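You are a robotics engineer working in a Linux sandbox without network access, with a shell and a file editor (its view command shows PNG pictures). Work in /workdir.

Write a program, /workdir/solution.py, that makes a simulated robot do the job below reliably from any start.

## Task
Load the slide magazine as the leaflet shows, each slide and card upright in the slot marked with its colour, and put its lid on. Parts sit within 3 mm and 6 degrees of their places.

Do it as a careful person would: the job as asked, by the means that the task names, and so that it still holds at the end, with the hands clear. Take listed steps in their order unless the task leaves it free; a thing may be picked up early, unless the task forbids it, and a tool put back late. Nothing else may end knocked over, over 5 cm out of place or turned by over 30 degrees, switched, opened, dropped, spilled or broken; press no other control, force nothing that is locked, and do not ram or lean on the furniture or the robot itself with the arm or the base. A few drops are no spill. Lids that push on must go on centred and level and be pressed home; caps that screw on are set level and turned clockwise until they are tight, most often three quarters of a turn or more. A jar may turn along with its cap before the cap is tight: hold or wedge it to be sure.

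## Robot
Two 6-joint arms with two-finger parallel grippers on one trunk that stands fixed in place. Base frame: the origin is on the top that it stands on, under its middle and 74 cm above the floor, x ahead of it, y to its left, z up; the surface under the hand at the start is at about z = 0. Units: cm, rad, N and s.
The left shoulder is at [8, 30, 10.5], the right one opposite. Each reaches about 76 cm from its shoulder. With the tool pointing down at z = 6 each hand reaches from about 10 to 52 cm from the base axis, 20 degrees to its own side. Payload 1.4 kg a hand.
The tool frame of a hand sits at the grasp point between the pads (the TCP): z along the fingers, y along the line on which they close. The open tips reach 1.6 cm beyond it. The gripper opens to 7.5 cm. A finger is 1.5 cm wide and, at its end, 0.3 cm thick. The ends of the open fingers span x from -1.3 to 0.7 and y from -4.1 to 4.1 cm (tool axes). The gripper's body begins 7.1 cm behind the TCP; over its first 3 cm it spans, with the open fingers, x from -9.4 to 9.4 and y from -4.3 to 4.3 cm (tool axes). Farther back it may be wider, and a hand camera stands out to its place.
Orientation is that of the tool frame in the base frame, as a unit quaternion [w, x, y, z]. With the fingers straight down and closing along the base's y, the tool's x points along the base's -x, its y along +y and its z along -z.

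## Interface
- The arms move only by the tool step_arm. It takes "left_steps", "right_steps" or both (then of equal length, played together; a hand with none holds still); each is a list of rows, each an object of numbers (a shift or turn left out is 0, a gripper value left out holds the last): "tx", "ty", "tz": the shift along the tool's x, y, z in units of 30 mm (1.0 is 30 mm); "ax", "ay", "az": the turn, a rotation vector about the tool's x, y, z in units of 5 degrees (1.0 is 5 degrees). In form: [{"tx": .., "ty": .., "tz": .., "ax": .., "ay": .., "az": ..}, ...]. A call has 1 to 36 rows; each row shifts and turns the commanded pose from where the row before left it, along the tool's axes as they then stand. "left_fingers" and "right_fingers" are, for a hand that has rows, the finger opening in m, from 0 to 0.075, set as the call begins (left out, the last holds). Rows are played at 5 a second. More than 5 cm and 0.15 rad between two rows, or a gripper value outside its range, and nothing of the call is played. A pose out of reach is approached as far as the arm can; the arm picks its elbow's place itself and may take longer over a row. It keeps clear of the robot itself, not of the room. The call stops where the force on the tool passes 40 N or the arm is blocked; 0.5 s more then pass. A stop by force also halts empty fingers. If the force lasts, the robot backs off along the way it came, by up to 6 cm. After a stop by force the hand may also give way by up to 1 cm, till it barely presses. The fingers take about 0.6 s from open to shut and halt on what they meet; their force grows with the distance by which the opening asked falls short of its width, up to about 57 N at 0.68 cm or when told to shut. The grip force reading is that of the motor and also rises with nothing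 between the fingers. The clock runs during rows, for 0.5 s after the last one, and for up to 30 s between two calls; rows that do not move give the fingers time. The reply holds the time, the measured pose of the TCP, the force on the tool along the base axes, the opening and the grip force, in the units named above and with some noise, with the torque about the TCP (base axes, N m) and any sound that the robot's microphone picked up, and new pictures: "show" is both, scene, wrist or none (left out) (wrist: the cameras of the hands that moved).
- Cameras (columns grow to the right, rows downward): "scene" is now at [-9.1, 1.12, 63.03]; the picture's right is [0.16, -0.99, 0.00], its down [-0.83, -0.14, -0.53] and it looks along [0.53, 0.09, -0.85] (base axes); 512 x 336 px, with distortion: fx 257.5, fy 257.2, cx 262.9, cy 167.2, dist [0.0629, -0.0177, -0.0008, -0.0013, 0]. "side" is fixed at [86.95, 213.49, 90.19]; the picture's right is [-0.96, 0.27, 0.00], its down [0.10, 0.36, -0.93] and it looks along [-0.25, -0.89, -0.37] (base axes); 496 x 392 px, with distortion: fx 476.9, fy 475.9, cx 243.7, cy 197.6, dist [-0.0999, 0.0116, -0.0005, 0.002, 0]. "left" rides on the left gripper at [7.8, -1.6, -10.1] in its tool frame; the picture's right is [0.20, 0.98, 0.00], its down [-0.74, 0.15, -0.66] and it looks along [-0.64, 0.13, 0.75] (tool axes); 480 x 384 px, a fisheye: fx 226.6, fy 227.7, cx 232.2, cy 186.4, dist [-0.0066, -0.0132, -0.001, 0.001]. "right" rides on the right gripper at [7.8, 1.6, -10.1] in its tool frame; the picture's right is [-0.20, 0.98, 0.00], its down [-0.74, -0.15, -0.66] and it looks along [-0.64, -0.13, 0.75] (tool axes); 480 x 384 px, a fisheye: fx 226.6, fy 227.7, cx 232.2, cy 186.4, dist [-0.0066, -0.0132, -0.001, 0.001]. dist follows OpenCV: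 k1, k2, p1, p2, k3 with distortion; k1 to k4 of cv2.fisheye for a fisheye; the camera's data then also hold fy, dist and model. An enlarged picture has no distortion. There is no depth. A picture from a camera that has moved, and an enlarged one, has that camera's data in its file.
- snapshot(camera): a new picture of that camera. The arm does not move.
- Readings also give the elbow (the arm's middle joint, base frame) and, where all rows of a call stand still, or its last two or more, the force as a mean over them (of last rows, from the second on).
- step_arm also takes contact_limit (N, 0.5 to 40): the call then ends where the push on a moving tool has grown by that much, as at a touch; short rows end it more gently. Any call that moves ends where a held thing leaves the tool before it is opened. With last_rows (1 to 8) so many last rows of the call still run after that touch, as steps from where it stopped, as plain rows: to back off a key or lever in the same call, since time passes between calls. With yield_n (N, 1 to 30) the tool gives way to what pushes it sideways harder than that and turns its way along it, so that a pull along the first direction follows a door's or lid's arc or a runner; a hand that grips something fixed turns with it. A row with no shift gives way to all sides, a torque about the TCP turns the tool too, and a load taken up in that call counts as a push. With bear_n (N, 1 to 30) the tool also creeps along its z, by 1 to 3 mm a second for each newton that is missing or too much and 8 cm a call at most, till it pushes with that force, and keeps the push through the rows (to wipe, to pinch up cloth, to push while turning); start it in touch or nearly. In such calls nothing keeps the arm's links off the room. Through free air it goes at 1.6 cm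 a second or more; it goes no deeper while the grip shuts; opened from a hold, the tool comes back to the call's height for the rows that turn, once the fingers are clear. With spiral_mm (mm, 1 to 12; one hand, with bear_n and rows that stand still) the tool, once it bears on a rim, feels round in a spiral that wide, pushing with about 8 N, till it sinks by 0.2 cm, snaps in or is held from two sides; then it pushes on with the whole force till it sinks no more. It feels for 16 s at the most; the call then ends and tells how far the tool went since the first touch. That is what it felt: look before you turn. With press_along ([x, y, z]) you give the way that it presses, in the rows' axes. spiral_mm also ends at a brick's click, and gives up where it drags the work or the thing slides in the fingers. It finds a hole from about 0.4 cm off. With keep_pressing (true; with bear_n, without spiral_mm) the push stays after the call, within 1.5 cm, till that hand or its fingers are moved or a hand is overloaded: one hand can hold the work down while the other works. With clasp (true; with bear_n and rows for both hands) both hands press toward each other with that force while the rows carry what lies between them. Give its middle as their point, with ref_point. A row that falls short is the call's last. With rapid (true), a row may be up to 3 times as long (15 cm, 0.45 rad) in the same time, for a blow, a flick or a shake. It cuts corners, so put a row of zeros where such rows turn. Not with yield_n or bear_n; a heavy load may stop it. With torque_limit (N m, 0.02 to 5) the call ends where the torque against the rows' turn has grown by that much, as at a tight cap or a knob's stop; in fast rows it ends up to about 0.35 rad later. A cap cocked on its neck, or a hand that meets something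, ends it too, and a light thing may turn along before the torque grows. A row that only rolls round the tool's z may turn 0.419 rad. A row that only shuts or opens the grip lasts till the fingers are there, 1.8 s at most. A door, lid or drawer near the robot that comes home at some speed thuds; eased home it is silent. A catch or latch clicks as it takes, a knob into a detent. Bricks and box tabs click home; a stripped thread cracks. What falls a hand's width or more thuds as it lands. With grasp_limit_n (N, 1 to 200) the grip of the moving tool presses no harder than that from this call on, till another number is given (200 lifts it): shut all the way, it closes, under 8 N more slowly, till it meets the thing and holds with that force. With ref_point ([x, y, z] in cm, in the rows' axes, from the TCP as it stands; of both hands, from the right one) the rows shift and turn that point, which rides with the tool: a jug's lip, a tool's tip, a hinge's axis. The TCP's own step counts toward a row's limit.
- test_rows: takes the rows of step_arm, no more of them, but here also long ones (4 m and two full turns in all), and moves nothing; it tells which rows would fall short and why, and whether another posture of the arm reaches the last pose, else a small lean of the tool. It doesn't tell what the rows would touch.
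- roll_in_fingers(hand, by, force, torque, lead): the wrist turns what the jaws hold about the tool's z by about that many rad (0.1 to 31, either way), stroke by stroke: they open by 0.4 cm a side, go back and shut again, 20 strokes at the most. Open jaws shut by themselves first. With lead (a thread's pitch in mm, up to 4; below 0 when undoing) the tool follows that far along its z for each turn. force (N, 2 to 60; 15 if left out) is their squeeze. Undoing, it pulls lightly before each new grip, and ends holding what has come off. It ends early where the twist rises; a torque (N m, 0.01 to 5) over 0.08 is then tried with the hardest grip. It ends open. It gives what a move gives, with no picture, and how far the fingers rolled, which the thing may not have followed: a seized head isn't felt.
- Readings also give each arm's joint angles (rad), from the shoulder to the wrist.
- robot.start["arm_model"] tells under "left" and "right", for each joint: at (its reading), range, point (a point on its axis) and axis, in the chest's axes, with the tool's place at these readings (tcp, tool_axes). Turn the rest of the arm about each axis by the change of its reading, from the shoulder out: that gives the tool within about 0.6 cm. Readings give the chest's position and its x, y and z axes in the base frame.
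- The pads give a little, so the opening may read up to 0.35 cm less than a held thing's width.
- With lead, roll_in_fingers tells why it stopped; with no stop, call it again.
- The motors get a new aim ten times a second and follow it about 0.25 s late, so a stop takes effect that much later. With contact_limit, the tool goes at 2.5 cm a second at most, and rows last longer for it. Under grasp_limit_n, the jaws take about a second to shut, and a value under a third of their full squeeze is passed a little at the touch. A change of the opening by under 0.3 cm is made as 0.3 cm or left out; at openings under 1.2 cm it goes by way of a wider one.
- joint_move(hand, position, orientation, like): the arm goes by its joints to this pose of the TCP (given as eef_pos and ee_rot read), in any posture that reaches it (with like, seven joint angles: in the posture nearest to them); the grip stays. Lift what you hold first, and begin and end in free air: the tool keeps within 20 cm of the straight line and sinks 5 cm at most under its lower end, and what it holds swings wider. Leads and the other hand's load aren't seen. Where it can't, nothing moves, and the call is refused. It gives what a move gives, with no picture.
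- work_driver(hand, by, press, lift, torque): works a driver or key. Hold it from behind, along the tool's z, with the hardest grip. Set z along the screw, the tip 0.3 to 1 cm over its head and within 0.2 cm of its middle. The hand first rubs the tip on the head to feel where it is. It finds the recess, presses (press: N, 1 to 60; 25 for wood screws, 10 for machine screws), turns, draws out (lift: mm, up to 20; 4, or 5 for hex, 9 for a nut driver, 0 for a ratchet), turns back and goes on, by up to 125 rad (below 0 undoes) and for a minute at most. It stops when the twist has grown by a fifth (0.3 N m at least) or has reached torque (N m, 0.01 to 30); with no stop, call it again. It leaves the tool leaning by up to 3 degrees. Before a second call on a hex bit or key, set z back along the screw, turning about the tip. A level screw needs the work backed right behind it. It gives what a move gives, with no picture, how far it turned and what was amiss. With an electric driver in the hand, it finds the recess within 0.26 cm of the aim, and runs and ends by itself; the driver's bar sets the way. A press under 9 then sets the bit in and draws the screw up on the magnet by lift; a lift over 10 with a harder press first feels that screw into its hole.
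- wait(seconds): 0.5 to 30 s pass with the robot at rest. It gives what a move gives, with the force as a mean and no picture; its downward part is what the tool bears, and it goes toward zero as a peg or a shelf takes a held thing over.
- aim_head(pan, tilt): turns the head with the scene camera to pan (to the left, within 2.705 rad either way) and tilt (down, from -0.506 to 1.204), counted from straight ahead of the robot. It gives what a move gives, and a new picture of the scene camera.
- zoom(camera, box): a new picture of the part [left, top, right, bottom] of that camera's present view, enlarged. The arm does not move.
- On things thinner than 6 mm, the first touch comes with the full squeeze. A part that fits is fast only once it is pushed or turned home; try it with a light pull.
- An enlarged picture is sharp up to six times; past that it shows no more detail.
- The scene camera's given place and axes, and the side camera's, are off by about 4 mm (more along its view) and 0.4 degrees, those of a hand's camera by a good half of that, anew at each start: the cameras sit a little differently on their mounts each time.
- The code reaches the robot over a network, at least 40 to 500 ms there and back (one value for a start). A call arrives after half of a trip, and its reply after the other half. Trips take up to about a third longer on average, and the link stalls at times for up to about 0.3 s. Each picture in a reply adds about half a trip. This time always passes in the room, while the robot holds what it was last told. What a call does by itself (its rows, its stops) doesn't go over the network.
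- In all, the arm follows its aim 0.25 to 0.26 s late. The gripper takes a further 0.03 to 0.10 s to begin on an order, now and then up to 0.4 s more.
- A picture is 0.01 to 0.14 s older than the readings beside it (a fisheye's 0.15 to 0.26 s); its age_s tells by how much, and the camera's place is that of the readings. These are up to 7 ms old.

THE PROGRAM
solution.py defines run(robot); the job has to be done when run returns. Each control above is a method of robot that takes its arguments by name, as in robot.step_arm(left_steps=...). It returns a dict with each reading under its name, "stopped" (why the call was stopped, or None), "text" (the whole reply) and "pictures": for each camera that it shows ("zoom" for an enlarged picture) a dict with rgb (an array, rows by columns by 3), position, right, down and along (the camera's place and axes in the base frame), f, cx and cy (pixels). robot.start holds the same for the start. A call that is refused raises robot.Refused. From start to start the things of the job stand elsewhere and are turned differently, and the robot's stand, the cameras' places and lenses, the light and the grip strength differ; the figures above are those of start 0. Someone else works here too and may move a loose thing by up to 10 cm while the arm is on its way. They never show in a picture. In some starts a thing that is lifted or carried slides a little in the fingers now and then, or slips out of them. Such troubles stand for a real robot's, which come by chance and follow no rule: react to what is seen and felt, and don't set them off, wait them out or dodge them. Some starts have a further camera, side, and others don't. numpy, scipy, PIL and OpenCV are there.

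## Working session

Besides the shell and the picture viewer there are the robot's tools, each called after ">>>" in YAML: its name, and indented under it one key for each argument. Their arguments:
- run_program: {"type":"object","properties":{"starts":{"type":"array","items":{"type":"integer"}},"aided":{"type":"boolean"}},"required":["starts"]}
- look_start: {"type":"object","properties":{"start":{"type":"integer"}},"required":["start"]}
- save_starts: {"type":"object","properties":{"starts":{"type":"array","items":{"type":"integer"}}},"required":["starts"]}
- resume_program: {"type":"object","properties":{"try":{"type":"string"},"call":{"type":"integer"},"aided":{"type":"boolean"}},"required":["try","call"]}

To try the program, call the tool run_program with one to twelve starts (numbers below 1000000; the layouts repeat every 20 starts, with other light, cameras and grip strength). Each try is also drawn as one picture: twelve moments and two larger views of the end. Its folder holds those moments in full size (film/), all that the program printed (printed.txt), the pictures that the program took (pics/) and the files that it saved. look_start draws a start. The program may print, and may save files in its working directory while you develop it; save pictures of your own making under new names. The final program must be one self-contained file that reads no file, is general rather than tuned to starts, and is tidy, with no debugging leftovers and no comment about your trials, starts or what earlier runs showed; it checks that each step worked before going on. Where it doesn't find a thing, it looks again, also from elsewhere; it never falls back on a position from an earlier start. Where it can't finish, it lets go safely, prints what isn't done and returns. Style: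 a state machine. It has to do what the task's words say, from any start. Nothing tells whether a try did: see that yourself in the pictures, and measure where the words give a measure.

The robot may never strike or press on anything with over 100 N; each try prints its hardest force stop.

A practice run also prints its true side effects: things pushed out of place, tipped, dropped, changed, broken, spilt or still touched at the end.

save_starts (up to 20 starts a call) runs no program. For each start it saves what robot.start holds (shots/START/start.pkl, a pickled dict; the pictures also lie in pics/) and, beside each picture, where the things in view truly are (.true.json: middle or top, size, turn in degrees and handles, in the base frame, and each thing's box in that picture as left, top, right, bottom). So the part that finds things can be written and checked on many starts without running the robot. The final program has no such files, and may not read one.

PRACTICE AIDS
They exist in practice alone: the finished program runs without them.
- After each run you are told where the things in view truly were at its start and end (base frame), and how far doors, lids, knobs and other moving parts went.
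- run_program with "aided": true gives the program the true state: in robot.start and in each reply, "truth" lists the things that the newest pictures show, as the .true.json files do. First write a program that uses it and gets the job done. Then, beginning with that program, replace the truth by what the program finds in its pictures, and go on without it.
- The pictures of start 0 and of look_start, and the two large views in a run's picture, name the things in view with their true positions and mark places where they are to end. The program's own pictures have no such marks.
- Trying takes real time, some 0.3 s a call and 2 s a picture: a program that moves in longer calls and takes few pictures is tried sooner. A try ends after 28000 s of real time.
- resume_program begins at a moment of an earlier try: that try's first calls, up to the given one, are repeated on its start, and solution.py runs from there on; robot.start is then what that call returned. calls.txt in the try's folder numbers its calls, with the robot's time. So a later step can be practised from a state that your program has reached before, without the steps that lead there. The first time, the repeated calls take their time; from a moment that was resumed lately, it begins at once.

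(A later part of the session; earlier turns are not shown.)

```bash
cd /workdir/dev; cat p4_kit.py p4b_fallen.py
```

```text
# ---------------------------------------------------------------- the kit

ORDER = ("brown", "grey", "pink", "green", "purple", "orange", "card",
         "black", "teal", "red", "white", "blue", "yellow", "card")
PALETTE = {name: np.array(rgb) / 255 for name, rgb in {
    "brown": (112, 62, 42), "grey": (140, 140, 140), "pink": (232, 125, 165), "green": (50, 135, 50),
    "purple": (110, 55, 145), "orange": (245, 120, 35), "card": (228, 195, 125), "black": (52, 52, 50),
    "teal": (40, 170, 155), "red": (205, 45, 42), "white": (235, 232, 222), "blue": (50, 75, 175),
    "yellow": (240, 205, 35)}.items()}
PLATE, WALL, LABEL = np.array([0.76, 0.74, 0.69]), np.array([0.62, 0.59, 0.5]), np.array([0.82, 0.2, 0.19])
WOOD, TOP, TINT = np.array([0.42, 0.22, 0.13]), np.array([0.85, 0.78, 0.42]), np.array([0.62, 0.65, 0.52])
PAPER, BLACK = np.array([0.88, 0.85, 0.75]), np.array([0.13, 0.13, 0.13])
SHADES = np.linspace(-1, 0.4, 15)[:, None]

DECK, FLOOR, LEDGE, RIM = 1.62, 1.6, 2.6, 3.81
SLIDE = np.array([2.5, 0.15, 2.5])
GROOVES = ((-3.3, 0.8), (3.3, 2.0))
SEATS = [shift(x, y, z + SLIDE[2]) for (y, z), xs in zip(GROOVES, ((-12, -4, 4, 12), (-8, 0, 8))) for x in xs]
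LID_SEAT = shift(0, 0.8, LEDGE)
MAGAZINE_WALLS = [Box.spanning(low, high) for low, high in (
    ((-5.4, -8.25, 0), (5.4, 8.25, DECK)), ((-3, -5.2, 0), (-2.3, 6.8, 3.6)), ((2.3, -5.2, 0), (3, 6.8, 3.6)),
    ((-3, -5.3, 0), (3, -4.7, 3.6)), ((-3, 6.3, 0), (3, 6.9, 3.6)))]


def slot(k):
    """Where the middle of a slide is, in the magazine's frame, when it stands in slot k."""
    return shift(0, 5.99 - 0.8 * k, FLOOR + SLIDE[2])


def magazine_shape():
    """x runs along the slots, y from the label to the far end."""
    s = Shape([Box.spanning((-5.4, -8.25, 0), (5.4, 8.25, DECK)), Box.spanning((-3.38, -5.62, 0), (3.38, 7.18, LEDGE)),
               Box.spanning((-2.95, -5.19, 0), (2.95, 6.77, 3.42)),
               *[Box.spanning((x - 0.03, -5.0, 0), (x + 0.03, 6.6, RIM)) for x in (-2.75, 2.75)],
               *[Box.spanning((-2.75, y - 0.03, 0), (2.75, y + 0.03, RIM)) for y in (-5.0, 6.6)]])
    s.sticker(-2.99, 2.99, -7.91, -6.0, DECK, LABEL - PLATE)
    s.paint(grid(np.linspace(-2.7, 2.7, 7), [-7.7, -6.25], [DECK]), LABEL)
    s.paint(grid([-4.8, -3.8, 3.8, 4.8], [-7.5, -6.5, -5.5, 7.0, 7.7], [DECK]), PLATE)
    s.paint(grid([-2.4, 0, 2.4], np.linspace(-4, 6, 5), [3.6]), WALL)
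    for side in (-1, 1):
        for k, name in enumerate(ORDER):
            y = slot(k)[1, 3]
            s.sticker(*sorted((side * 3.57, side * 5.08)), y - 0.35, y + 0.35, DECK, PALETTE[name] - PLATE)
            s.paint(grid(side * np.array([3.95, 4.4, 4.85]), [y], [DECK]), PALETTE[name])
            if k:
                crest = (side * 2.03, y + 0.4, 3.75)
                s.line(crest, (side * 2.6, *crest[1:]), 0.4)
                for flank in (y + 0.18, y + 0.62):
                    s.line((crest[0], flank, 3.42), (side * 2.6, flank, 3.42), 0.3)
                    s.line((crest[0], flank, 3.42), crest, 0.3)
        for x, z in ((3.38, LEDGE), (2.94, 3.65), (2.75, RIM)):
            s.line((side * x, -5, z), (side * x, 6.6, z), 0.5)
    for y in (-5.62, 7.18):
        s.line((-3.2, y, LEDGE), (3.2, y, LEDGE), 0.3)
    return s


def rack_shape():
    """x runs along the two grooves; the one at +y is a step higher."""
    s = Shape([Box.spanning((-15, -4.5, 0), (15, 4.5, 0.8), WOOD), Box.spanning((-15, 2.13, 0.8), (15, 4.5, 2.0), WOOD),
               *[Box.spanning((-15, y + side * 0.21, z), (15, y + side * 0.96, z + 1.2), WOOD)
                 for y, z in GROOVES for side in (-1, 1)]], TOP)
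    for box in s.boxes:
        s.outline(box, 0.7, 1.5, axes=[0])
        s.outline(box, 1.0, 0.8, axes=[1, 2])
    along = np.linspace(-14, 14, 15)
    for y, z in ((-3.9, 2.0), (-1.2, 0.8), (1.0, 0.8), (2.7, 3.2), (3.9, 3.2)):
        s.paint(grid(along, [y], [z]), WOOD)
    s.paint(grid(along, [-5.6, 5.6], [0]), TOP)
    s.paint(grid([-16.5, 16.5], [-3, 0, 3], [0]), TOP)
    return s


def slide_shape(name):
    """x runs along the top edge and y through the faces."""
    colour = PALETTE.get(name, WOOD + 0.1)
    tab = [Box.spanning((-1.25, -0.15, 2.5), (1.25, 0.15, 3.4), colour)] * (name == "card")
    s = PlainShape([Box(np.eye(4), SLIDE, colour)] + tab)
    for box in s.boxes:
        trimmed = box.grown(-0.012)
        s.outline(trimmed, 0.5, 0.6, axes=[0, 2])
        s.outline(trimmed, 2.0, axes=[1])
    window = Box(shift(0, 0, 1.05), (2.05, 0, 0.7)) if tab else Box(np.eye(4), (1.765, 0, 1.21))
    along = np.linspace(-2.35, 2.35, 20)
    s.paint(grid(along, [0], [2.5]), colour, UP)
    for side in (-1, 1):
        s.paint(grid([2.5 * side], [0], along), colour, (side, 0, 0))
        for frame in (grid(along[::2], [0.15 * side], [-2, 2.1]), grid([-2.22, 2.22], [0.15 * side], along[3:-3:2])):
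            s.paint(frame, colour, (0, side, 0))
        s.outline(window.at(shift(0, 0.15 * side)), 0.15, axes=[0])
        s.outline(window.at(shift(0, 0.15 * side)), 0.3, axes=[2])
    return s


def loaded(rack, slides):
    """The shape of a rack with slides in it; each is a name and a pose."""
    s = Shape(rack.boxes, TOP)
    s.edges, s.spots = rack.edges, rack.spots
    for name, T in slides:
        s.add(slide_shape(name), T)
        if name in PALETTE:
            frame = np.vstack([grid([-2.1, 2.1], [-0.15, 0.15], [0, 1, 2]), grid([-1, 0, 1], [-0.15, 0.15], [2]),
                               grid([-2.5, 2.5], [0], [0, 1, 2]), grid([-2, -1.5, 1.5, 2], [0], [2.5])])
            s.paint(apply(T, frame), 0.85 * PALETTE[name])
    return s


def lid_shape():
    """A hood with a bar on top."""
    s = Shape([Box.spanning((-3.3, -6.35, 0), (3.3, 6.35, 5.6)), Box.spanning((-0.6, -2.48, 5.6), (0.6, 2.48, 7.18))])
    for box in s.boxes:
        s.outline(box)
    s.paint(grid([-2.6, 2.6], np.linspace(-5.5, 5.5, 6), [5.6]), TINT)
    s.paint(grid([-1, 1], [-5.5, -4.5, 4.5, 5.5], [5.6]), TINT)
    s.paint(grid([0], np.linspace(-1.9, 1.9, 8), [7.18]), BLACK)
    return s


def leaflet_shape():
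    """The board leans back along y from its foot on the x axis; a plate and a prop stand behind it."""
    board, wide, high = pose(turn([1.05, 0, 0]), (0, 0, 0.2)), 19.5, 30.4
    s = Shape([Box(board @ shift(0, high / 2, -1.55), (wide, high / 2, 1.5)),
               Box.spanning((-wide, 4, 0), (wide, 19, 6)), Box.spanning((-wide, 10, 0), (wide, 19, 16))])
    s.outline(Box(board @ shift(0, high / 2), (wide, high / 2, 0)), 0.5, 2.0, axes=[0, 1])
    drawings = np.vstack([grid([-0.74, -0.23, 0.26, 0.75], [0.44, 0.73], [0]), grid([-0.12, 0.6], [0.15], [0])])
    blanks = np.vstack([grid([-0.45, 0.05, 0.53], [0.52, 0.8], [0]), grid([-0.45, 0.3, 0.85], [0.08, 0.2], [0]),
                        grid([0.3, 0.6, 0.9], [0.95], [0])])
    for places, colour in ((drawings, PAPER * 0.6), (blanks, PAPER)):
        for aside in (-0.7, 0.7):
            s.paint(apply(board, places * [wide, high, 0] + [aside, 0, 0]), colour)
    s.paint(grid(np.linspace(-wide, wide, 9), [-2.0], [0]), TOP)
    s.paint(grid([-wide - 2.5, wide + 2.5], [0, 2, 4], [0]), TOP)
    return s


def fingers_shape(opening):
    """The fingers' outline as the hand's camera sees it when they are wide open, in the tool frame."""
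    s, darker = Shape(), np.full(3, -0.2)
    for side in (-1, 1):
        heel, toe, nail, waist, root, back = [(x, side * (opening / 2 + y), z) for x, y, z in (
            (-0.57, 0, 1.44), (0.73, 0, 1.44), (0.73, 0.26, 1.44),
            (0.75, 0.72, -1.26), (0.95, 1.43, -3.5), (-4.49, 0, -4))]
        s.line(toe, heel, 1, 0.4, (0, 0, -1), darker)
        s.line(heel, back, 1, 0.5, (1, 0, 0), darker)
        s.line(toe, nail, 2, 0.4, (0, 0, -1), darker)
        s.line(nail, waist, 1, 0.4, (0, -side, 0), darker)
        s.line(waist, root, 1, 0.5, (0, -side, 0), darker)
    return s


def colour_misfits(picture, T, hiding):
    """How unlike the colour of each slot a slide's top edge and its face are, as far as they are in view."""
    aside = inv(T)[1, 3] / np.linalg.norm(T[:3, 3])
    edge, y = grid([-2.2, -1.9, -1.6, 1.6, 1.9, 2.2], [0], [2.5]), 0.15 * np.sign(aside)
    face = np.vstack([grid(np.linspace(-2.2, 2.2, 9), [y], [2.1]), grid([-2.2, 2.2], [y], [-0.5, 0.3, 1.1])])
    misfits = []
    for points, usual, tint in [(edge, 0, 0)] + [(face, -0.3, np.array([-0.15, 0, 0.45]))] * int(abs(aside) > 0.15):
        X = apply(T, points)
        got = picture.sample(picture.pixels(X), 0.5)[seen(X, hiding) & picture.inside(picture.pixels(X))]
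        gains = np.exp(SHADES + np.minimum(SHADES, 0) * tint) * picture.cast()
        want = np.minimum(gains[:, None] * [PALETTE[name] for name in ORDER], 1)
        misfit = np.linalg.norm(hue_space(got[:, None, None] - want), axis=-1) + 0.3 * np.abs(SHADES - usual)
        if len(got) > 2:
            misfits.append(np.median(misfit.min(1), axis=0))
    return misfits


def sort_by_colour(misfits):
    """Which of the slides goes in each slot, and by how much the next best choice falls behind."""
    costs = np.array([np.mean(rows, axis=0) if rows else np.zeros(len(ORDER)) for rows in misfits]).T
    slots, order = linear_sum_assignment(costs)
    totals = []
    for name, i in zip(ORDER, order):
        barred = costs.copy()
        barred[np.array(ORDER) == name, i] = 9
        totals.append(barred[linear_sum_assignment(barred)].sum())
    return order, min(totals) - costs[slots, order].sum()

# ---------------------------------------------------------------- looking for a part that has fallen

FIVE = np.linspace(-1, 1, 5)
ON_EACH_EDGE = pose(about(1, np.arange(4) * np.pi / 2))
BRIGHTER, YELLOWER = (1, 0, 0), (0, 0, 1)


class Face:
    """The spots by which a part is known: a rim of its colour, a patch of other colours, and a ring round it.

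    Its outline is the same after each of the turns. What tells them apart is that, in the patch, each odd spot's
    colour lies farther along the cue than that of the even one before it.
    """

    def __init__(self, colour, normal, rim, patch, ring, turns=(np.eye(4),), cue=(0, 0, 0)):
        self.colour, self.normal, self.points = colour, np.array(normal), np.vstack([rim, patch, ring])
        self.cuts, self.turns, self.cue = np.cumsum([len(rim), len(patch)]), np.array(turns), np.array(cue)
        self.pairs = np.arange(*self.cuts).reshape(-1, 2)


def border(xs, ys, zs):
    """The points of a flat grid that lie on its border."""
    points = grid(xs, ys, zs)
    return points[((points == points.min(0)) | (points == points.max(0))).sum(1) > 1]


def slide_face(name):
    ring = border(2.9 * FIVE, [0], 2.9 * FIVE)
    if name == "card":
        rim = np.vstack([grid(2.2 * FIVE, [0], [-2.2, -1.2, 0, 2.1]), grid([-0.9, 0, 0.9], [0], [3.05])])
        label = grid(1.8 * FIVE, [0], [0.65, 1.45])
        return Face(PALETTE[name], (0, 1, 0), rim, label, ring[ring[:, 2] < 2], ON_EACH_EDGE)
    rim = np.vstack([border(2.15 * FIVE, [0], 2.15 * FIVE), grid(1.5 * FIVE, [0], [-1.55, 1.55])])
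    return Face(PALETTE[name], (0, 1, 0), rim, grid(1.45 * FIVE, [0], [0.9, -0.9]), ring, ON_EACH_EDGE, YELLOWER)


def lid_top():
    rim = np.vstack([border(2.8 * FIVE, 5.8 * FIVE, [5.6]), grid([-1, 0, 1], [-4.3, 4.3], [5.6])])
    return Face(TINT, UP, rim, grid([-0.3, 0.3], 2.1 * FIVE, [7.18]), border(3.9 * FIVE, 7 * FIVE, [5.6]))


def lid_side():
    rim, ring = grid([-3.3], 5.8 * FIVE, 2.8 + 2.3 * FIVE), border([-3.3], 7 * FIVE, 2.8 + 3.4 * FIVE)
    turns = np.eye(4), pose(turn([np.pi, 0, 0]), (0, 0, 5.6))
    return Face(TINT, (1, 0, 0), rim, grid([-0.6], 2.1 * FIVE, [6.7, -1.1]), ring, turns, BRIGHTER)


class Ground:
    """The table and the boxes on it, round a place, as a shape rests on them."""

    def __init__(self, place, boxes, shape):
        self.origin, steps = shift(*place[:2]), np.arange(-120, 121) / 4
        self.boxes = [box for box in boxes if box.distance(place) < 25]
        above, rays = inv(self.origin @ shift(z=1000)), grid(steps, steps, [-1000])
        depths = [box.at(above).grown(0.03).depth(rays) for box in self.boxes] + [np.ones(len(rays))]
        self.heights = 1000 * (1 - np.min(depths, axis=0)).reshape(len(steps), -1)
        self.points = np.vstack([apply(box.T, grid(*[h * FIVE if h > 0.5 else [0] for h in box.half]))
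                                 for box in shape.boxes])

    def landed(self, poses):
        return self.points @ np.swapaxes(poses[:, :3, :3], 1, 2) + poses[:, None, :3, 3]

    def rest(self, poses):
        """These poses, which are counted from the place, each let down till the shape touches."""
        x, y, z = np.moveaxis(self.landed(poses), -1, 0)
        i, j = np.clip(4 * np.array([x, y]) + 120.5, 0, 240).astype(int)
        poses[:, 2, 3] += (self.heights[i, j] - z).max(1) + 0.1
        return self.origin @ poses

    def gaps(self, poses):
        """How far the shape is from touching at these poses, which lie close together."""
        points = self.landed(poses)
        near = [box for box in self.boxes if box.distance(points[0]).min() < 3]
        return np.min([points[..., 2]] + [box.distance(points) for box in near], axis=(0, 2)) - 0.1


class View:
    """A picture that was taken from the pose eye; boxes in the camera's frame hide parts of it."""

    def __init__(self, picture, eye, hiding):
        self.picture, self.eye, self.hiding, self.cast = picture, eye, hiding, picture.cast()
        rays = picture.rays(grid(np.arange(0, picture.width, 3), np.arange(0, picture.height, 3)))
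        rays /= np.linalg.norm(rays, axis=1, keepdims=True)
        self.ranges = np.min([box.depth(rays) for box in hiding], axis=0).reshape((picture.width + 2) // 3, -1)

    def spots(self, face, poses):
        """The face's spots in the camera's frame, for each pose."""
        T = (inv(self.eye) @ poses).astype(np.float32)
        return face.points.astype(np.float32) @ np.swapaxes(T[:, :3, :3], 1, 2) + T[:, None, :3, 3]

    def shown(self, face, poses):
        """For each pose, which spots are in view, and how well the face as a whole is, up to 1."""
        X, back = self.spots(face, poses), self.eye[:3, 3] - poses[:, :3, 3]
        uv = self.picture.pixels(X)
        i, j = np.moveaxis(np.clip(uv / 3 + 0.5, 0, np.subtract(self.ranges.shape, 1)).astype(int), -1, 0)
        shown = self.picture.inside(uv) & (np.linalg.norm(X, axis=-1) < self.ranges[i, j] + 0.3)
        facing = np.abs((poses[:, :3, :3] @ face.normal * back).sum(1)) / np.linalg.norm(back, axis=1)
        return shown, np.clip(2 * facing - 0.3, 0, 1) * shown.mean(1) ** 2

    def likeness(self, face, poses, shown):
        """For each pose, how much the spots that are shown look like the face's, up to 1."""
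        got = hue_space(self.picture.sample(self.picture.pixels(self.spots(face, poses)), 1.0))
        shades = hue_space(np.minimum(np.exp(SHADES) * self.cast * face.colour, 1))
        on_rim = np.arange(len(face.points)) < face.cuts[0]
        fitting = shown / (1 + (((got - np.median(shades, axis=0)) ** 2).sum(-1) / 0.04) ** 2) + 1e-9
        for _ in range(2):
            middle = (fitting * on_rim)[:, None] @ got / (fitting @ on_rim)[:, None, None]
            unlike = ((got - middle) ** 2).sum(-1) / (0.1 * np.linalg.norm(middle, axis=-1) + 0.05) ** 2
            fitting = shown * np.where(on_rim, 1, unlike ** 2) / (1 + unlike ** 2) + 1e-9
        sums, counts = (np.add.reduceat(values, [0, *face.cuts], axis=1) for values in (fitting, 1.0 * shown))
        rim, patch, ring = ((sums + 0.3) / (counts + 1)).T
        misfit = (np.linalg.norm(middle - shades, axis=-1) + 0.1 * np.abs(SHADES[:, 0] + 0.1)).min(1)
        cued = np.diff(got[:, face.pairs] @ face.cue)[..., 0] * shown[:, face.pairs].all(2)
        upright = 0.8 + 0.2 * np.tanh(cued.sum(1))
        return rim ** 2 * patch * (0.5 + 0.5 * ring) * upright / (1 + (misfit / 0.2) ** 2)


class Scanner:
    """Looks for a shape with a face in several views at once."""

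    def __init__(self, shape, face, views, ground):
        self.shape, self.face, self.views, self.ground = shape, face, views, ground
        self.random = np.random.default_rng(0)

    def likeness(self, poses):
        total, weights = 0, 0.3
        for view in self.views:
            shown, weight = view.shown(self.face, poses)
            total, weights = total + weight * view.likeness(self.face, poses, shown), weights + weight
        return total / weights

    def scatter(self, stance, radius, count=40000):
        """Poses in which it might rest within a radius, in a stance or tilted from that."""
        x, y, yaw, *tilts = self.random.normal(size=(5, count)) * np.c_[[radius / 2, radius / 2, 9, 0.3, 0.3]]
        R = turn(np.c_[(*tilts, 0 * x)] * (np.arange(count) % 2)[:, None]) @ about(2, yaw)
        return self.ground.rest(pose(R, np.c_[x, y, 0 * x]) @ stance @ self.random.choice(self.face.turns, count))

    def leads(self, poses, keep):
        """The likeliest few of these poses, each drawn toward what the views show, with its likeness."""
        scores = np.concatenate([self.likeness(some) for some in np.array_split(poses, 1 + len(poses) // 4000)])
        for _ in range(keep):
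            T = poses[scores.argmax()]
            scores[np.linalg.norm(poses[:, :3, 3] - T[:3, 3], axis=1) < 1.2] = -1
            for size in (1, 1, 0.7, 0.7, 0.5, 0.35, 0.25):
                steps = size * self.random.normal(size=(200, 6)) * [0.4, 0.4, 0.4, 0.13, 0.13, 0.13]
                near = T @ np.vstack([self.face.turns, twist(steps)])
                values = self.likeness(near) / (1 + (self.ground.gaps(near) / 1.2) ** 2)
                T = near[values.argmax()]
            yield values.max(), T

    def confirm(self, T):
        """How surely the shape is at about the pose T, and where just it is; the views may be a little askew."""
        information, pull, merits = np.linalg.inv(spread_of(0.5, 8)), np.zeros(6), [np.array([0, 0.3])]
        for view in self.views:
            match = Fitter(view.picture, self.shape, inv(view.eye) @ T, view.hiding).find(spread_of(0.3, 3), 1, 600)
            shown, (weight,) = view.shown(self.face, T[None])
            merits.append([weight * match.score * view.likeness(self.face, view.eye @ match.T[None], shown)[0], weight])
            if match.score > 0.45:
                told = np.linalg.solve(np.eye(6) + match.information @ spread_of(0.2, 1.5), match.information)
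                information, pull = information + told, pull + told @ untwist(inv(T) @ view.eye @ match.T)
        return np.divide(*np.sum(merits, axis=0)), T @ twist(np.linalg.solve(information, pull))

    def find(self, stance, berths, radius):
        """How surely the shape rests within a radius, in about this stance or in one of these berths, and its pose."""
        leads = [T for _, T in sorted(self.leads(self.scatter(stance, radius), 6), key=lambda lead: -lead[0])[:3]]
        leads += list(berths[np.argsort(-self.likeness(berths))[:4]]) if len(berths) else []
        best = max(leads, key=lambda T: self.confirm(T)[0])
        return max(map(self.confirm, best @ self.face.turns), key=lambda find: find[0])
```

```bash
cd /workdir/dev; cat p5_belief.py; cat p3_fit.py; cat devlog.py; cat x6.py x12.py
```

```text
# ---------------------------------------------------------------- what is known

FIT_NOISE = spread_of(0.025, 0.2)


class Belief:
    """One Kalman filter for the errors of the arms, the cameras and the things' poses."""

    def __init__(self):
        self.mean, self.cov, self.rows = np.zeros(0), np.zeros((0, 0)), {}

    def __getitem__(self, key):
        return self.mean[self.rows[key]]

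    def renew(self, key, spread, keep=0.0):
        """Forgets all but a share of what is known under this key."""
        if key not in self.rows:
            self.rows[key] = np.arange(len(spread)) + len(self.mean)
            self.mean, self.cov = np.pad(self.mean, (0, len(spread))), np.pad(self.cov, (0, len(spread)))
        rows = self.rows[key]
        self.mean[rows] *= keep
        self.cov[rows] *= keep
        self.cov[:, rows] *= keep
        self.loosen(key, (1 - keep ** 2) * spread)

    def loosen(self, key, spread):
        self.cov[np.ix_(self.rows[key], self.rows[key])] += spread

    def expect(self, keys, predict):
        """A predicted pose, how it turns on each error, and its spread."""
        T, H = predict(), np.zeros((6, len(self.mean)))
        for row in np.concatenate([self.rows[key] for key in keys]):
            self.mean[row] += 1e-4
            H[:, row] = untwist(inv(T) @ predict()) / 1e-4
            self.mean[row] -= 1e-4
        return T, H, H @ self.cov @ H.T + FIT_NOISE

    def learn(self, keys, predict, match):
        soften, before = np.linalg.inv(np.eye(6) + match.information @ FIT_NOISE), self.mean
        information, pull = soften @ match.information, soften @ match.pull
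        for _ in range(3):
            T, H, _ = self.expect(keys, predict)
            away = untwist(inv(match.T) @ T) + H @ (before - self.mean)
            gain = self.cov @ H.T @ np.linalg.inv(np.eye(6) + information @ H @ self.cov @ H.T)
            self.mean = before + gain @ (pull - information @ away)
        self.cov -= gain @ information @ H @ self.cov
        self.cov = (self.cov + self.cov.T) / 2


class Thing:
    """A thing on the table or in a hand; its pose is kept in the frame of its holder."""

    def __init__(self, belief, name, shape, T, spread, holder=None):
        self.belief, self.name, self.shape = belief, name, shape
        self.put(T, spread, holder)

    def put(self, T, spread, holder=None):
        self.base, self.holder = T, holder
        self.belief.renew(self, spread)

    @property
    def local(self):
        return self.base @ twist(self.belief[self])

    @property
    def T(self):
        return self.holder.T @ self.local if self.holder else self.local

    @property
    def keys(self):
        return [self] + (self.holder.keys if self.holder else [])

    def own(self, spread):
        """A spread along the base's axes, as one along its own."""
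        return carried(spread, pose(self.T[:3, :3]))

    def boxes(self):
        T = self.T
        return [box.at(T) for box in self.shape.boxes]

# ---------------------------------------------------------------- fitting a shape to a picture

class Shape:
    """What a thing looks like: short pieces of its edges, spots of known colour, and its solid boxes."""

    def __init__(self, boxes=(), ground=None):
        self.edges, self.spots, self.boxes, self.ground = np.zeros((0, 13)), np.zeros((0, 9)), list(boxes), ground

    def line(self, a, b, weight=1.0, piece=0.7, across=(0, 0, 0), step=(0, 0, 0)):
        """An edge; step is the change of colour when it is crossed along across, where that is known."""
        a, b = np.array(a, float), np.array(b, float)
        n = max(1, round(np.linalg.norm(b - a) / piece))
        rows = [np.r_[a + (b - a) * (i + 0.5) / n, (b - a) * 0.4 / n, across, step, weight] for i in range(n)]
        self.edges = np.vstack([self.edges, rows])

    def outline(self, box, weight=1.0, piece=0.7, axes=(0, 1, 2)):
        corners = box.corners()
        for axis in axes:
            bit = 4 >> axis
            for i in range(8):
                if not i & bit:
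                    self.line(corners[i], corners[i | bit], weight, piece)

    def sticker(self, x0, x1, y0, y1, z, step):
        """The rim of a flat coloured patch that faces up."""
        for a, b, across in (((x0, y0), (x1, y0), (0, 1)), ((x0, y1), (x1, y1), (0, -1)),
                             ((x0, y0), (x0, y1), (1, 0)), ((x1, y0), (x1, y1), (-1, 0))):
            self.line((*a, z), (*b, z), min(1.0, 2 * np.linalg.norm(step)), 0.75, (*across, 0), step)

    def paint(self, points, colour, facing=(0, 0, 0)):
        self.spots = np.vstack([self.spots, np.c_[points, np.tile(np.r_[colour, facing], (len(points), 1))]])

    @staticmethod
    def agreement(got, spots):
        """For each row of colours, how well its pattern agrees with that of the spots, up to 1."""
        if len(spots) < 6:
            return np.zeros(len(got))
        want = hue_space(spots[:, 3:6])
        want, got = want - want.mean(0), got - got.mean(1, keepdims=True)
        return (got * want).sum((1, 2)) / np.sqrt(((got ** 2).sum((1, 2)) + 1e-3) * (want ** 2).sum() + 1e-9)

    def corners(self):
        return np.vstack([box.corners() for box in self.boxes])

    def filling(self):
        """Small balls (x, y, z, radius) over the first box."""
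        box = self.boxes[0]
        points = grid(*[np.linspace(-h, h, 1 + int(np.ceil(h))) if h > 0.5 else [0] for h in box.half])
        return np.c_[apply(box.T, points), np.full(len(points), 0.2)]

    def add(self, other, T):
        """Takes in the edges and boxes of another shape."""
        edges = other.edges.copy()
        edges[:, :3] = apply(T, edges[:, :3])
        edges[:, 3:6], edges[:, 6:9] = edges[:, 3:6] @ T[:3, :3].T, edges[:, 6:9] @ T[:3, :3].T
        self.edges = np.vstack([self.edges, edges])
        self.boxes += [box.at(T) for box in other.boxes]


class PlainShape(Shape):
    """A shape of one colour."""

    @staticmethod
    def agreement(got, spots):
        """For each row of colours, how nearly each face has an even shade of the spots' colour, up to 1."""
        total = np.zeros(len(got))
        for facing in np.unique(spots[:, 6:], axis=0):
            face, want = got[:, (spots[:, 6:] == facing).all(1)], hue_space(spots[0, 3:6])
            middle = np.median(face, axis=1, keepdims=True)
            size = np.linalg.norm(middle, axis=2) + 1e-3
            uneven = ((face - middle) ** 2).sum(2) / (0.2 * size + 0.04) ** 2
            unlike = (np.linalg.norm(np.cross(middle, want), axis=2) / size / np.linalg.norm(want) / 0.6) ** 2
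            total += (1 / (1 + uneven) / (1 + unlike)).sum(1)
        return (total + 1.5) / (len(spots) + 3)


class Match:
    """A shape's pose T in the camera's frame, with the share of its edges that were seen there."""

    def __init__(self, T, score=0.0, colour=0.0, merit=-1.0, information=None, pull=None):
        self.T, self.score, self.colour, self.merit = T, score, colour, merit
        self.information, self.pull = information, pull


class Fitter:
    """Finds a shape in a picture, near the pose T (camera's frame); other boxes, in that frame, hide parts of it."""

    def __init__(self, picture, shape, T, hiding=()):
        self.picture, self.shape, self.T, self.hiding = picture, shape, T, list(hiding)
        self.edges = shape.edges if shape.ground is None else self.shaded()

    def shaded(self):
        """The edges, each with the step between the colours of the boxes, or the ground, on its two sides."""
        e, R, boxes = self.shape.edges.copy(), self.T[:3, :3], self.shape.boxes
        X = apply(self.T, e[:, :3])
        across = np.cross(X, e[:, 3:6] @ R.T)
        across /= np.linalg.norm(across, axis=1, keepdims=True) + 1e-9
        colours = np.array([box.colour for box in boxes] + [self.shape.ground])
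        before, after = (colours[np.argmin([box.at(self.T).depth(X + side * across) for box in boxes]
                                           + [np.full(len(X), 9.0)], axis=0)] for side in (-0.06, 0.06))
        size = np.linalg.norm(after - before, axis=1)
        e[:, 6:9], e[:, 9:12] = across @ R, (after - before) * (size[:, None] > 0.35)
        e[:, 12] *= np.where(size > 0, 1.5, 0.4)
        return e

    def visible(self, T, points):
        X = apply(T, points)
        boxes = [box.at(T).grown(-0.02) for box in self.shape.boxes] + self.hiding
        return (X[:, 2] > 1) & self.picture.inside(self.picture.pixels(X), 3) & seen(X, boxes)

    def moves(self, T, points):
        """Pixels of the points, and how they move with a small twist of the shape."""
        uv = self.picture.pixels(apply(T, points))
        steps = np.eye(6) * 1e-3
        return uv, np.stack([self.picture.pixels(apply(T @ twist(s), points)) - uv for s in steps], -1) * 1e3

    def pieces(self, T):
        """The edges in view, their pixel spans and their pixel normals."""
        e = self.edges
        e = e[self.visible(T, np.vstack([e[:, :3] + e[:, 3:6], e[:, :3] - e[:, 3:6]])).reshape(2, -1).all(0)]
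        uv = self.picture.pixels(apply(T, e[:, :3]))
        span = self.picture.pixels(apply(T, e[:, :3] + e[:, 3:6])) - uv
        length = np.linalg.norm(span, axis=1, keepdims=True)
        normal = span[:, ::-1] * [1, -1] / np.maximum(length, 1e-6)
        across = self.picture.pixels(apply(T, e[:, :3] + 0.01 * e[:, 6:9])) - uv
        normal *= np.where((across * normal).sum(1, keepdims=True) < 0, -1, 1)
        X, along = apply(T, e[:, :3]), e[:, 3:6] @ T[:3, :3].T
        facing = np.linalg.norm(np.cross(X, along), axis=1) / np.linalg.norm(X, axis=1) / np.linalg.norm(along, axis=1)
        e[:, 12] *= np.minimum(1, 1.5 * facing)
        keep = length[:, 0] > 0.2
        return e[keep], span[keep], normal[keep]

    @staticmethod
    def strength(change, step):
        """How much a change of colour over a pixel is like the edge's own, from 0 to 1."""
        size = np.linalg.norm(step, axis=-1)
        g = np.where(size > 0, np.maximum((change * step).sum(-1), 0) / (size + 1e-9), np.linalg.norm(change, axis=-1))
        return g ** 2 / (g ** 2 + (0.028 + 0.025 * size) ** 2), g

    def landings(self, T, twists, points):
        """The pixels of the points for each twist of the shape."""
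        X = points @ np.swapaxes(T[:3, :3] @ turn(twists[:, 3:]), 1, 2) + apply(T, twists[:, :3])[:, None]
        return self.picture.pixels(X)

    def likeness(self, T, twists, spots, blur):
        """For each twist of the shape, how well the spots' colours agree with the picture."""
        at = self.landings(T, twists, spots[:, :3])
        return self.shape.agreement(hue_space(self.picture.sample(at, 1.0 if spots[:, 6:].any() else blur)), spots)

    def spots(self, T):
        """The spots in view, but for those on faces that are seen edge on."""
        spots = self.shape.spots[self.visible(T, self.shape.spots[:, :3])]
        back = inv(T)[:3, 3] - spots[:, :3]
        return spots[(back * spots[:, 6:]).sum(1) >= 0.07 * np.linalg.norm(back, axis=1) * spots[:, 6:].any(1)]

    def search(self, spread, keep, tries):
        """The best few poses within the spread (a covariance of twists), looked for from coarse to fine."""
        random = np.random.default_rng(0)
        values, axes = np.linalg.eigh(spread)
        root = axes * np.sqrt(np.maximum(values, 0))
        (e, _, normal), spots = self.pieces(self.T), self.spots(self.T)
        if len(e) < 6:
            return []

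        def merit(units, blur):
            at = self.landings(self.T, units @ root.T, e[:, :3])
            change = self.picture.sample(at + normal * blur, blur) - self.picture.sample(at - normal * blur, blur)
            return (self.strength(change * 0.3, e[:, 9:12])[0] @ e[:, 12] / e[:, 12].sum()
                    + self.likeness(self.T, units @ root.T, spots, blur) - 0.004 * (units ** 2).sum(1))

        J = self.moves(self.T, e[:, :3])[1].reshape(-1, 6) @ root
        gains, ways = np.linalg.eigh(J.T @ J / len(e))
        gains, blurs = np.sqrt(np.maximum(gains, 1e-9)), [1.0, 1.0, 1.5]
        while np.maximum(1, 3 * gains / blurs[-1]).prod() > tries:
            blurs.append(1.5 * blurs[-1])
        units = random.normal(size=(tries, 6)) * 1.4
        scores, found = np.concatenate([merit(part, blurs[-1]) for part in np.array_split(units, 8)]), []
        for _ in range(3 * keep):
            best = units[np.argmax(scores)]
            scores[np.linalg.norm((units - best) @ ways * gains, axis=1) < 3 * blurs[-1]] = -9
            for blur in [blurs[-1]] + blurs[::-1]:
                near = best + random.normal(size=(90, 6)) * np.minimum(1.2 * blur / gains, 0.5) @ ways.T
                near[0] = best
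                values = merit(near, blur)
                best = near[np.argmax(values)]
            found.append((values.max(), self.T @ twist(root @ best)))
        return [T for _, T in sorted(found, key=lambda pair: -pair[0])[:keep]]

    def offsets(self, T, window):
        """For each edge in view: the offset (px) to the likeliest edge of the picture, its strength and its lever."""
        e, span, normal = self.pieces(T)
        uv, J = self.moves(T, e[:, :3])
        d = np.arange(-2.5 * window - 1.5, 2.5 * window + 1.6, 0.5)
        at = (uv[:, None, None] + d[:, None, None] * normal[:, None, None]
              + np.linspace(-1, 1, 7)[:, None] * span[:, None, None])
        profile = self.picture.sample(at).mean(2)
        power, g = self.strength((profile[:, 2:] - profile[:, :-2]) * self.picture.softness, e[:, None, 9:12])
        d = d[2:-2]
        low, mid, high = g[:, :-2], g[:, 1:-1], g[:, 2:]
        merit = np.where((mid >= low) & (mid > high), power[:, 1:-1] * np.exp(-0.5 * (d / window) ** 2), 0)
        rows, best = np.arange(len(e)), merit.argmax(1)
        fine = 0.25 * (high - low)[rows, best] / np.maximum((2 * mid - low - high)[rows, best], 1e-6)
        power = np.where(merit[rows, best] > 0, power[rows, best + 1], 0)
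        return d[best] + np.clip(fine, -0.25, 0.25), power, e[:, 12], np.einsum("ni,nij->nj", normal, J)

    def refine(self, T, spread, windows=(4, 3, 2, 1.5, 1.2, 1, 1)):
        """Draws the edges onto those of the picture, from T on."""
        prior = np.linalg.inv(spread + np.eye(6) * 1e-9)
        for window in windows:
            if len(self.pieces(T)[0]) < 6:
                return Match(T)
            d, power, weight, J = self.offsets(T, window)
            away = untwist(inv(self.T) @ T)
            step = np.zeros(6)
            for _ in range(4):
                w = weight * power / (1 + ((d - J @ step) / (0.6 * window)) ** 2) ** 2
                information = J.T @ (J * w[:, None])
                step = np.linalg.solve(information + prior, J.T @ (w * d) - prior @ away)
            T = T @ twist(step)
        d -= J @ step
        score = weight @ (power * np.exp(-0.5 * (d / self.picture.softness) ** 2)) / weight.sum()
        colour = self.likeness(T, np.zeros((1, 6)), self.spots(T), 0.7)[0]
        shown = min(1.0, weight.sum() / max(self.pieces(self.T)[0][:, 12].sum(), 1))
        return Match(T, score, colour, (score + colour) * (0.7 + 0.3 * shown), information, J.T @ (w * d))

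    def find(self, spread, keep=3, tries=2400):
        matches = [self.refine(T, spread) for T in [self.T] + self.search(spread, keep, tries)]
        return max(matches, key=lambda m: m.merit)


def sweep(picture, eye, shape, vacant, keep, margin):
    """The likeliest few vacant places of a shape on the table, by its colours and those of the bare top round it."""
    (x, y, z), t = np.abs(shape.boxes[0].corners()).max(0) + [margin, margin, 0], np.linspace(-1, 1, 7)
    spots = shape.spots[::1 + len(shape.spots) // 90, :6]
    if margin:
        ring = np.vstack([grid(x * t, [-y, y], [z / 2]), grid([-x, x], y * t, [z / 2])])
        spots = np.vstack([spots, np.c_[ring, np.tile(TOP, (len(ring), 1))]])
    xs, ys, pad = np.arange(-35.0, 121), np.arange(-100.0, 101), 30
    levels = {z: hue_space(picture.sample(picture.pixels(apply(inv(eye), grid(xs, ys, [z]))), 1.0))
              .reshape(len(xs), len(ys), 3) for z in set(spots[:, 2])}
    want = hue_space(spots[:, 3:]).astype(np.float32)
    want -= want.mean(0)
    yaws, scores = np.arange(48) * np.pi / 24, []
    for yaw in yaws:
        cells = apply(flat(pad, pad, yaw), spots[:, :3]).round().astype(int)
        got = np.stack([levels[z][i:i - 2 * pad, j:j - 2 * pad] for (i, j, _), z in zip(cells, spots[:, 2])])
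        got -= got.mean(0)
        scores.append(np.einsum("nxyc,nc->xy", got, want) / (np.einsum("nxyc,nxyc->xy", got, got) + (want ** 2).sum()))
    xs, ys = xs[pad:-pad], ys[pad:-pad]
    scores = np.ravel(np.reshape(scores, (len(yaws), -1)) * vacant(grid(xs, ys, [2.0])))
    places, found = grid(yaws, xs, ys), []
    for _ in range(keep):
        yaw, x, y = places[scores.argmax()]
        found.append(flat(x, y, yaw))
        scores[(np.hypot(*(places[:, 1:] - (x, y)).T) < 8) & (np.abs(wrap(places[:, 0] - yaw, np.pi)) < 0.6)] = -1
    return found


def hue_space(rgb):
    """Colours in terms that count hue for more than brightness."""
    return rgb @ np.array([[0.35, 1.0, 0.6], [0.35, -1.0, 0.6], [0.35, 0.0, -1.2]], np.float32)


def spread_of(cm, degrees):
    """A covariance of twists from the standard deviations along and about the axes."""
    return np.diag(np.r_[np.broadcast_to(cm, 3), np.radians(np.broadcast_to(degrees, 3))] ** 2)


def carried(spread, T):
    """The spread of twists in one frame, as twists of the frame that lies at T in it."""
    R, (x, y, z) = T[:3, :3], T[:3, 3]
    A = np.block([[R.T, R.T @ np.array([[0, z, -y], [-z, 0, x], [y, -x, 0]])], [np.zeros((3, 3)), R.T]])
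    return A @ spread @ A.T


# ---- dev logging
import time, pickle as _pickle, os as _os, traceback as _tb, io as _io
np.set_printoptions(suppress=True,linewidth=170)
_D=dict(n=0,clock=0,truth=None,fits=[],k=0)
def _log(*a):
    with open('log.txt','a') as f: print(f"[{_D['n']} {_D['clock']:.0f}s]",*a,file=f)
def _vec(T): return np.round(np.r_[T[:3,3],np.degrees(turn_of(T[:3,:3]))],2)
def _mr(v): return np.round(np.array(v)*1000).astype(int)
class _Rec:
    def __init__(s,robot): s._r=robot;s.start=robot.start;s.Refused=robot.Refused
    def __getattr__(s,name):
        f=getattr(s._r,name)
        def call(**kw):
            try: r=f(**kw)
            except s.Refused as e: _log('REFUSED',name,e);raise
            _D['n']+=1;_D['clock']=r.get('clock',_D['clock'])
            if r.get('truth'): _D['truth']=r['truth']
            if r.get('stopped'): _log('STOPPED',name,r['stopped'])
            t=[l for l in (r.get('text') or '').split('\n') if 'sound' in l or 'heard' in l]
            if t: _log('SOUND',t)
            _D['last']=r
            return r
        return call
class _P(_pickle.Pickler):
    def persistent_id(s,o):
        if isinstance(o,_Rec): return 'robot'
        if isinstance(o,type) and globals().get(o.__name__) is o and o.__module__==Job.__module__: return o.__name__
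class _U(_pickle.Unpickler):
    def persistent_load(s,k): return _D['robot'] if k=='robot' else globals()[k]
def _dump(o,f):
    def red(x): return (_new,(type(x),),x.__dict__)
    with open(f,'wb') as h: _P(h).dump(o)
_print=print
def print(*a,**k):
    if 'file' not in k: _log('PRINT',*a)
    _print(*a,**k)
_see=Cell.see;_find=Fitter.find
def _s(self,viewer,picture,thing,*a,**kw):
    _D['ctx']=(self,viewer,thing)
    try: return _see(self,viewer,picture,thing,*a,**kw)
    finally: _D['ctx']=None
Cell.see=_s
def _f(F,S,*a,**kw):
    t=time.process_time();m=_find(F,S,*a,**kw)
    if not _D.get('ctx'): return m
    self,viewer,thing=_D['ctx'];_D['k']+=1;w='W' if getattr(F,'used',0) else ' ';F.used=1;d=untwist(inv(F.T)@m.T)
    _log(f"  #{_D['k']} {w} {thing.name:8s} s={m.score:.2f} c={m.colour:.2f} n={F.pieces(m.T)[0][:,12].sum():.0f} d={_vec(inv(F.T)@m.T)} sd={np.round(np.sqrt(np.diag(S))[:3],2)} x2={d@np.linalg.solve(S,d):.0f}")
    _os.makedirs('fits',exist_ok=True);kids=self.outline(thing)[1][1:]
    np.savez(f"fits/{_D['k']:04d}",n=_D['n'],name=thing.name,T=F.T,S=S,fit=m.T,score=m.score,eye=viewer.eye,held=thing.holder is viewer,
        kids=[o.name for o in kids],kidT=[o.local for o in kids],hide=np.array([np.r_[b.T.ravel(),b.half] for b in F.hiding]))
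    return m
Fitter.find=_f
_nudge=Arm.nudge
def _n(self,T,point,*a,**kw):
    e=lambda:np.round(np.r_[apply(self.T,point)-apply(T,point),np.degrees(turn_of(self.T[:3,:3]@T[:3,:3].T))],2)
    b,q,l=e(),self.read,self.aim-self.read;r=_nudge(self,T,point,*a,**kw)
    _log('    nudge',b,'->',e(),_mr(self.read-q),'lag',_mr(l),_mr(self.aim-self.read),self.reply.get(self.hand+'_ft_force'));return r
Arm.nudge=_n
_pic=Arm.picture
def _p(self,*a):
    T=self.T;r=_pic(self,*a);d=self.T[:3,3]-T[:3,3]
    if np.abs(d).max()>.12: _log('    creep',np.round(d,2))
    return r
Arm.picture=_p
_dip=Arm.dip
def _d(self,point,down):
    j=_D['job'];p=j.plan;e=lambda:np.round(np.r_[p.offset(),_vec(inv(p.placing()@p.part.local)@p.part.T)[3:]],2) if p.seat is not None else np.round(self.T[:3,3],2)
    b,q,l=e(),self.read,self.aim-self.read;r=_dip(self,point,down)
    _log(f'    dip {down:.2f}',b,'->',e(),_mr(self.read-q),'lag',_mr(l),_mr(self.aim-self.read),_mr(self.lag[:,1]),self.reply.get(self.hand+'_ft_force'));return r
Arm.dip=_d
def _state(name):
    f=getattr(Job,name)
    def g(self,*a,**kw):
        p=self.plan;info=''
        if p:
            info=f'{p.arm.hand} {p.part.name} op={p.arm.opening}'
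            if name=='approach': info+=f' grip={_vec(p.grip.T)} cost={p.cost:.2f} q={np.round(p.arm.solve(p.taking())[0],2)}'
            if name=='offer': info+=f' taker={_vec(p.then.grip.T)} w={p.then.grip.width} up={p.then.grip.upright} at={_vec(p.seat)} cost={p.cost:.2f} q={np.round(p.arm.solve(p.placing())[0],2)} {np.round(p.then.arm.solve(p.seat@p.then.grip.T)[0],2)}'
            elif p.seat is not None and (p.part.holder is p.arm or p.part.holder is p.base): info+=f' off={_vec(inv((p.base.T if p.base else np.eye(4))@p.seat)@p.part.T)}'
        if name=='choose' and p and p.part.status=='done': info+=' DONE'
        _log(name.upper(),info)
        if name=='choose' and _D.get('save',True):
            for o in [self.head.wide,self.overview]+[a.wide for a in self.arms]: o.blurs={}
            for a_ in self.arms: a_.reply={k:v for k,v in a_.reply.items() if k!='pictures'}
            _os.makedirs('cp',exist_ok=True);_dump(self,f"cp/{_D['n']}.pkl")
        if name in _HOOKS: 
            r=_HOOKS[name](self)
            if r is not None: return r or None
        return f(self,*a,**kw)
    setattr(Job,name,g)
_HOOKS={};_RESUME=None
for _s in STATES if 'STATES' in globals() else 'survey identify choose tune approach grasp carry align insert release recover retrieve inspect search press finish tap tilt set_down offer take_over'.split():
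    if hasattr(Job,_s): _state(_s)
def run(robot):
    r=_D['robot']=_Rec(robot);t=time.process_time()
    try:
        if _RESUME:
            job=_U(open(_RESUME,'rb')).load();_D['n']=int(_RESUME.split('/')[-1][:-4]);Job.start=lambda self:self.choose
        else: job=Job(r)
        _D['job']=job;job.run()
    except Exception: _log(_tb.format_exc());print(_tb.format_exc()[-600:])
    _log('TRUTH',_D['truth'])
    _log('END cpu',time.process_time()-t)
_sbc=sort_by_colour
def sort_by_colour(m):
    r=_sbc(m);_log('    colours',r[0].tolist(),round(r[1],2),[len(x) for x in m]);return r
_route=Cell.route
def _r(self,arm,goal,opening):
    t=time.process_time();p=_route(self,arm,goal,opening);t=time.process_time()-t
    _log(f'    route {t:.1f}s len {np.linalg.norm(np.diff(p,axis=0),axis=1).sum():.2f}/{np.linalg.norm(p[0]-p[-1]):.2f} floor {self.clearance(arm,p,floor=CRUISE,opening=opening)[[0,-1]].round(1)} {self.clearance(arm,p,floor=CRUISE,opening=opening).min():.1f} things {self.clearance(arm,p,self.things,opening=opening).min():.1f}')
    return p
Cell.route=_r
_play=Arm.play
def _pl(self,wanted,**o):
    try: return _play(self,wanted,**o)
    finally:
        r,h=self.reply,self.hand
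        with open('wrench.txt','a') as f: _print(_D['n'],int(h=='left'),int(self.in_step),*np.round(np.r_[self.aim,self.read,r.get(h+'_mean force',[np.nan]*3),r[h+'_ft_force'],r[h+'_wrist_torque'],self.way],4),file=f)
Arm.play=_pl
# practice: every chosen part is let go once on its way
_dropped={};_D['save']=True
_WHICH=globals().get('_WHICH',range(15));_LIDS=globals().get('_LIDS',3)
def _tr(p):
    key={'card':'index card','lid':'magazine lid'}.get(p.name,p.name+' slide');t=_D['truth'] or []
    t=t['things'] if isinstance(t,dict) else t
    c=[x for x in t if x['name']==key];c.sort(key=lambda x:np.linalg.norm(np.array(x['centre'])-p.T[:3,3]))
    return (c[0]['centre'],c[0]['yaw'],c[0]['tilt']) if c else None
def _car(j):
    plan,arm,part=j.plan,j.plan.arm,j.plan.part;k=j.parts.index(part)
    if _dropped.get(k,0)>=(_LIDS if k==14 else 1) or k not in _WHICH or not plan.grip.upright: return
    if k in _dropped: _log('RESULT',part.name,'held again',j.troubles)
    _dropped[k]=_dropped.get(k,0)+1;j.troubles=0;j.vain_searches=0
    R=np.random.default_rng(k+int(abs(j.magazine.T[0,3])*100)+77*_dropped[k])
    over=plan.placing(0,part.descent[0][1] if plan.base else 0)
    path=j.route(arm,arm.solve(arm.raised(over,part.clear,part.rise(over@part.local)))[0],None)
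    share=R.uniform(0,.7)**1.5
    aims=arm.rows(path,3.0);m=int(share*(len(aims)-3))
    if m: arm.play(aims[:m])
    arm.play([arm.aim+np.r_[0,0,0,R.normal(size=2)*(.2 if k==14 else .07),0]]*2)
    arm.play([arm.aim]*3,**{arm.hand+'_fingers':min(7.5,plan.grip.width+1.5)/100});arm.grip(0)
    _log('DROP',part.name,round(share,2),np.round(part.T[:3,3],1))
    raise Trouble('practice drop')
def _cho(j):
    part=next((p for p in j.parts if p.status!='done'),None)
    if j.plan and j.plan.part.status=='done' and j.plan.part in j.things: _log('RESULT',j.plan.part.name,'OK',j.troubles,_tr(j.plan.part))
    if part and not any(a.held for a in j.arms) and (j.troubles>6 or j.vain_searches):
        _log('RESULT',part.name,'FAILED',_tr(part));part.status='done';j.things.remove(part);j.troubles=j.vain_searches=0
        j.park(*j.arms)
    elif part and j.troubles>9: j.troubles=max(j.troubles,MOST_TROUBLES-1+(j.troubles>=MOST_TROUBLES))
_ly=Cell.lay
def _ly2(self,part,T):
    _ly(self,part,T);_log('FOUND',part.name,np.round(apply(part.T,[0,0,3.6*(part.name=='lid')]),1),'up',np.round(part.T[:3,2],2),'n',np.round(part.T[:3,1],2),part.holder and part.holder.name,'snap',np.round(apart(T,part.T),2),'truth',_tr(part))
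Cell.lay=_ly2
_sc=Cell.scan
def _sc2(self,part,place,radius):
    r=_sc(self,part,place,radius);_log('SCAN',np.round(place[:2]),round(radius),f'sure {r[0]:.2f}',_vec(r[1]));return r
Cell.scan=_sc2
_HOOKS.update(carry=_car,choose=_cho)
# practice: every slide is let go once over the magazine
def _car2(j):
    plan,arm,part=j.plan,j.plan.arm,j.plan.part;k=j.parts.index(part)
    if k in _dropped or k==14 or not plan.base: return
    _dropped[k]=1;j.troubles=0;j.vain_searches=0
    R=np.random.default_rng(k+int(abs(j.magazine.T[0,3])*1000))
    over=plan.placing(0,part.descent[0][1]);top=arm.raised(over,part.clear,part.rise(over@part.local))
    off=R.normal(size=2)*R.choice([.4,1.2,2.2]);goal=shift(*off,R.uniform(0,1.5))@top@part.local@pose(turn(R.normal(size=3)*R.choice([.03,.15])))@inv(part.local)
    q,room=arm.solve(goal)
    if room<.05 or j.clearance(arm,q,j.things)<.5: q=arm.solve(top)[0]
    j.travel(arm,q)
    arm.play([arm.aim]*3,**{arm.hand+'_fingers':min(7.5,plan.grip.width+R.choice([.5,1.5]))/100});arm.grip(0)
    _log('DROP',part.name,np.round(plan.offset(),1),np.round(part.T[:3,3],1))
    raise Trouble('practice drop')
def _cho3(j):
    part=next((p for p in j.parts if p.status!='done'),None)
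    if part and not any(a.held for a in j.arms) and (j.troubles>6 or j.vain_searches):
        t=_tr(part)
        if t is None or np.hypot(*(np.array(t[0][:2])-j.magazine.T[:2,3]))<7 and t[0][2]>2: _log('RESULT',part.name,'FAILED',t);return False
    return _cho(j)
_HOOKS.update(carry=_car2,choose=_cho3)
_Vi=View.__init__;_scene=[]
def _Vi2(s,picture,eye,hiding): _Vi(s,picture,eye,hiding);_scene.append((_D['n'],eye,[np.r_[b.T.ravel(),b.half] for b in hiding]))
View.__init__=_Vi2
_sc3=Cell.scan
def _sc4(self,part,place,radius):
    _scene.clear();r=_sc3(self,part,place,radius);_os.makedirs('scenes',exist_ok=True);others=[t for t in self.things if t is not part and t is not self.magazine]
    _pickle.dump(dict(name=part.name,place=place,radius=radius,views=list(_scene),solids=[np.r_[b.T.ravel(),b.half] for b in self.solids(others)],magazine=self.magazine.T,berths=np.array([T for T,_ in self.berths(part)]),found=r,truth=_tr(part),all=_D['truth']),open(f"scenes/{_D['n']:04d}.pkl",'wb'));return r
Cell.scan=_sc4
```

```bash
cd /workdir/dev; cat show.sh; ls ../runs/044*/; W=190 ./show.sh 044 6800 44 58 'route|creep'; echo; W=190 ./show.sh 044 6904 44 54 'route|creep'
```

```text
#!/bin/bash
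# show.sh run start from to [exclude]
awk -F'[][ ]' -v a=$3 -v b=$4 '$2>=a && $2<=b' /workdir/runs/$(printf %03d $1)_start$2/log.txt | grep -v -E "route|creep${5:+|$5}" | sed 's/  */ /g; s/ sd=.*x2/ x2/; s/ lag .*\] \[/ [/; s/\[ /[/g' | cut -c1-${W:-140}
../runs/044_start6800/:
calls.txt
cp
film
film.png
fits
log.txt
pics
printed.txt
scenes
solution.py
wrench.txt

../runs/044_start6904/:
calls.txt
cp
film
film.png
fits
log.txt
pics
printed.txt
scenes
solution.py
wrench.txt

../runs/044_start7011/:
calls.txt
cp
film
film.png
fits
log.txt
pics
printed.txt
scenes
solution.py
wrench.txt

../runs/044_start7115/:
calls.txt
cp
film
film.png
fits
log.txt
pics
printed.txt
scenes
solution.py
wrench.txt
awk: fatal: cannot open file `/workdir/runs/036_start6800/log.txt' for reading: No such file or directory
awk: fatal: cannot open file `/workdir/runs/036_start6904/log.txt' for reading: No such file or directory
```

```bash
cd /workdir/dev; f=$(ls -d ../runs/044*/*7011*); echo $f; grep -E 'DROP|RESULT|FOUND|PRINT|SCAN' $f/log.txt | cut -c1-190 | tail -50
```

```text
ls: cannot access '../runs/044*/*7011*': No such file or directory
grep: /log.txt: No such file or directory
```

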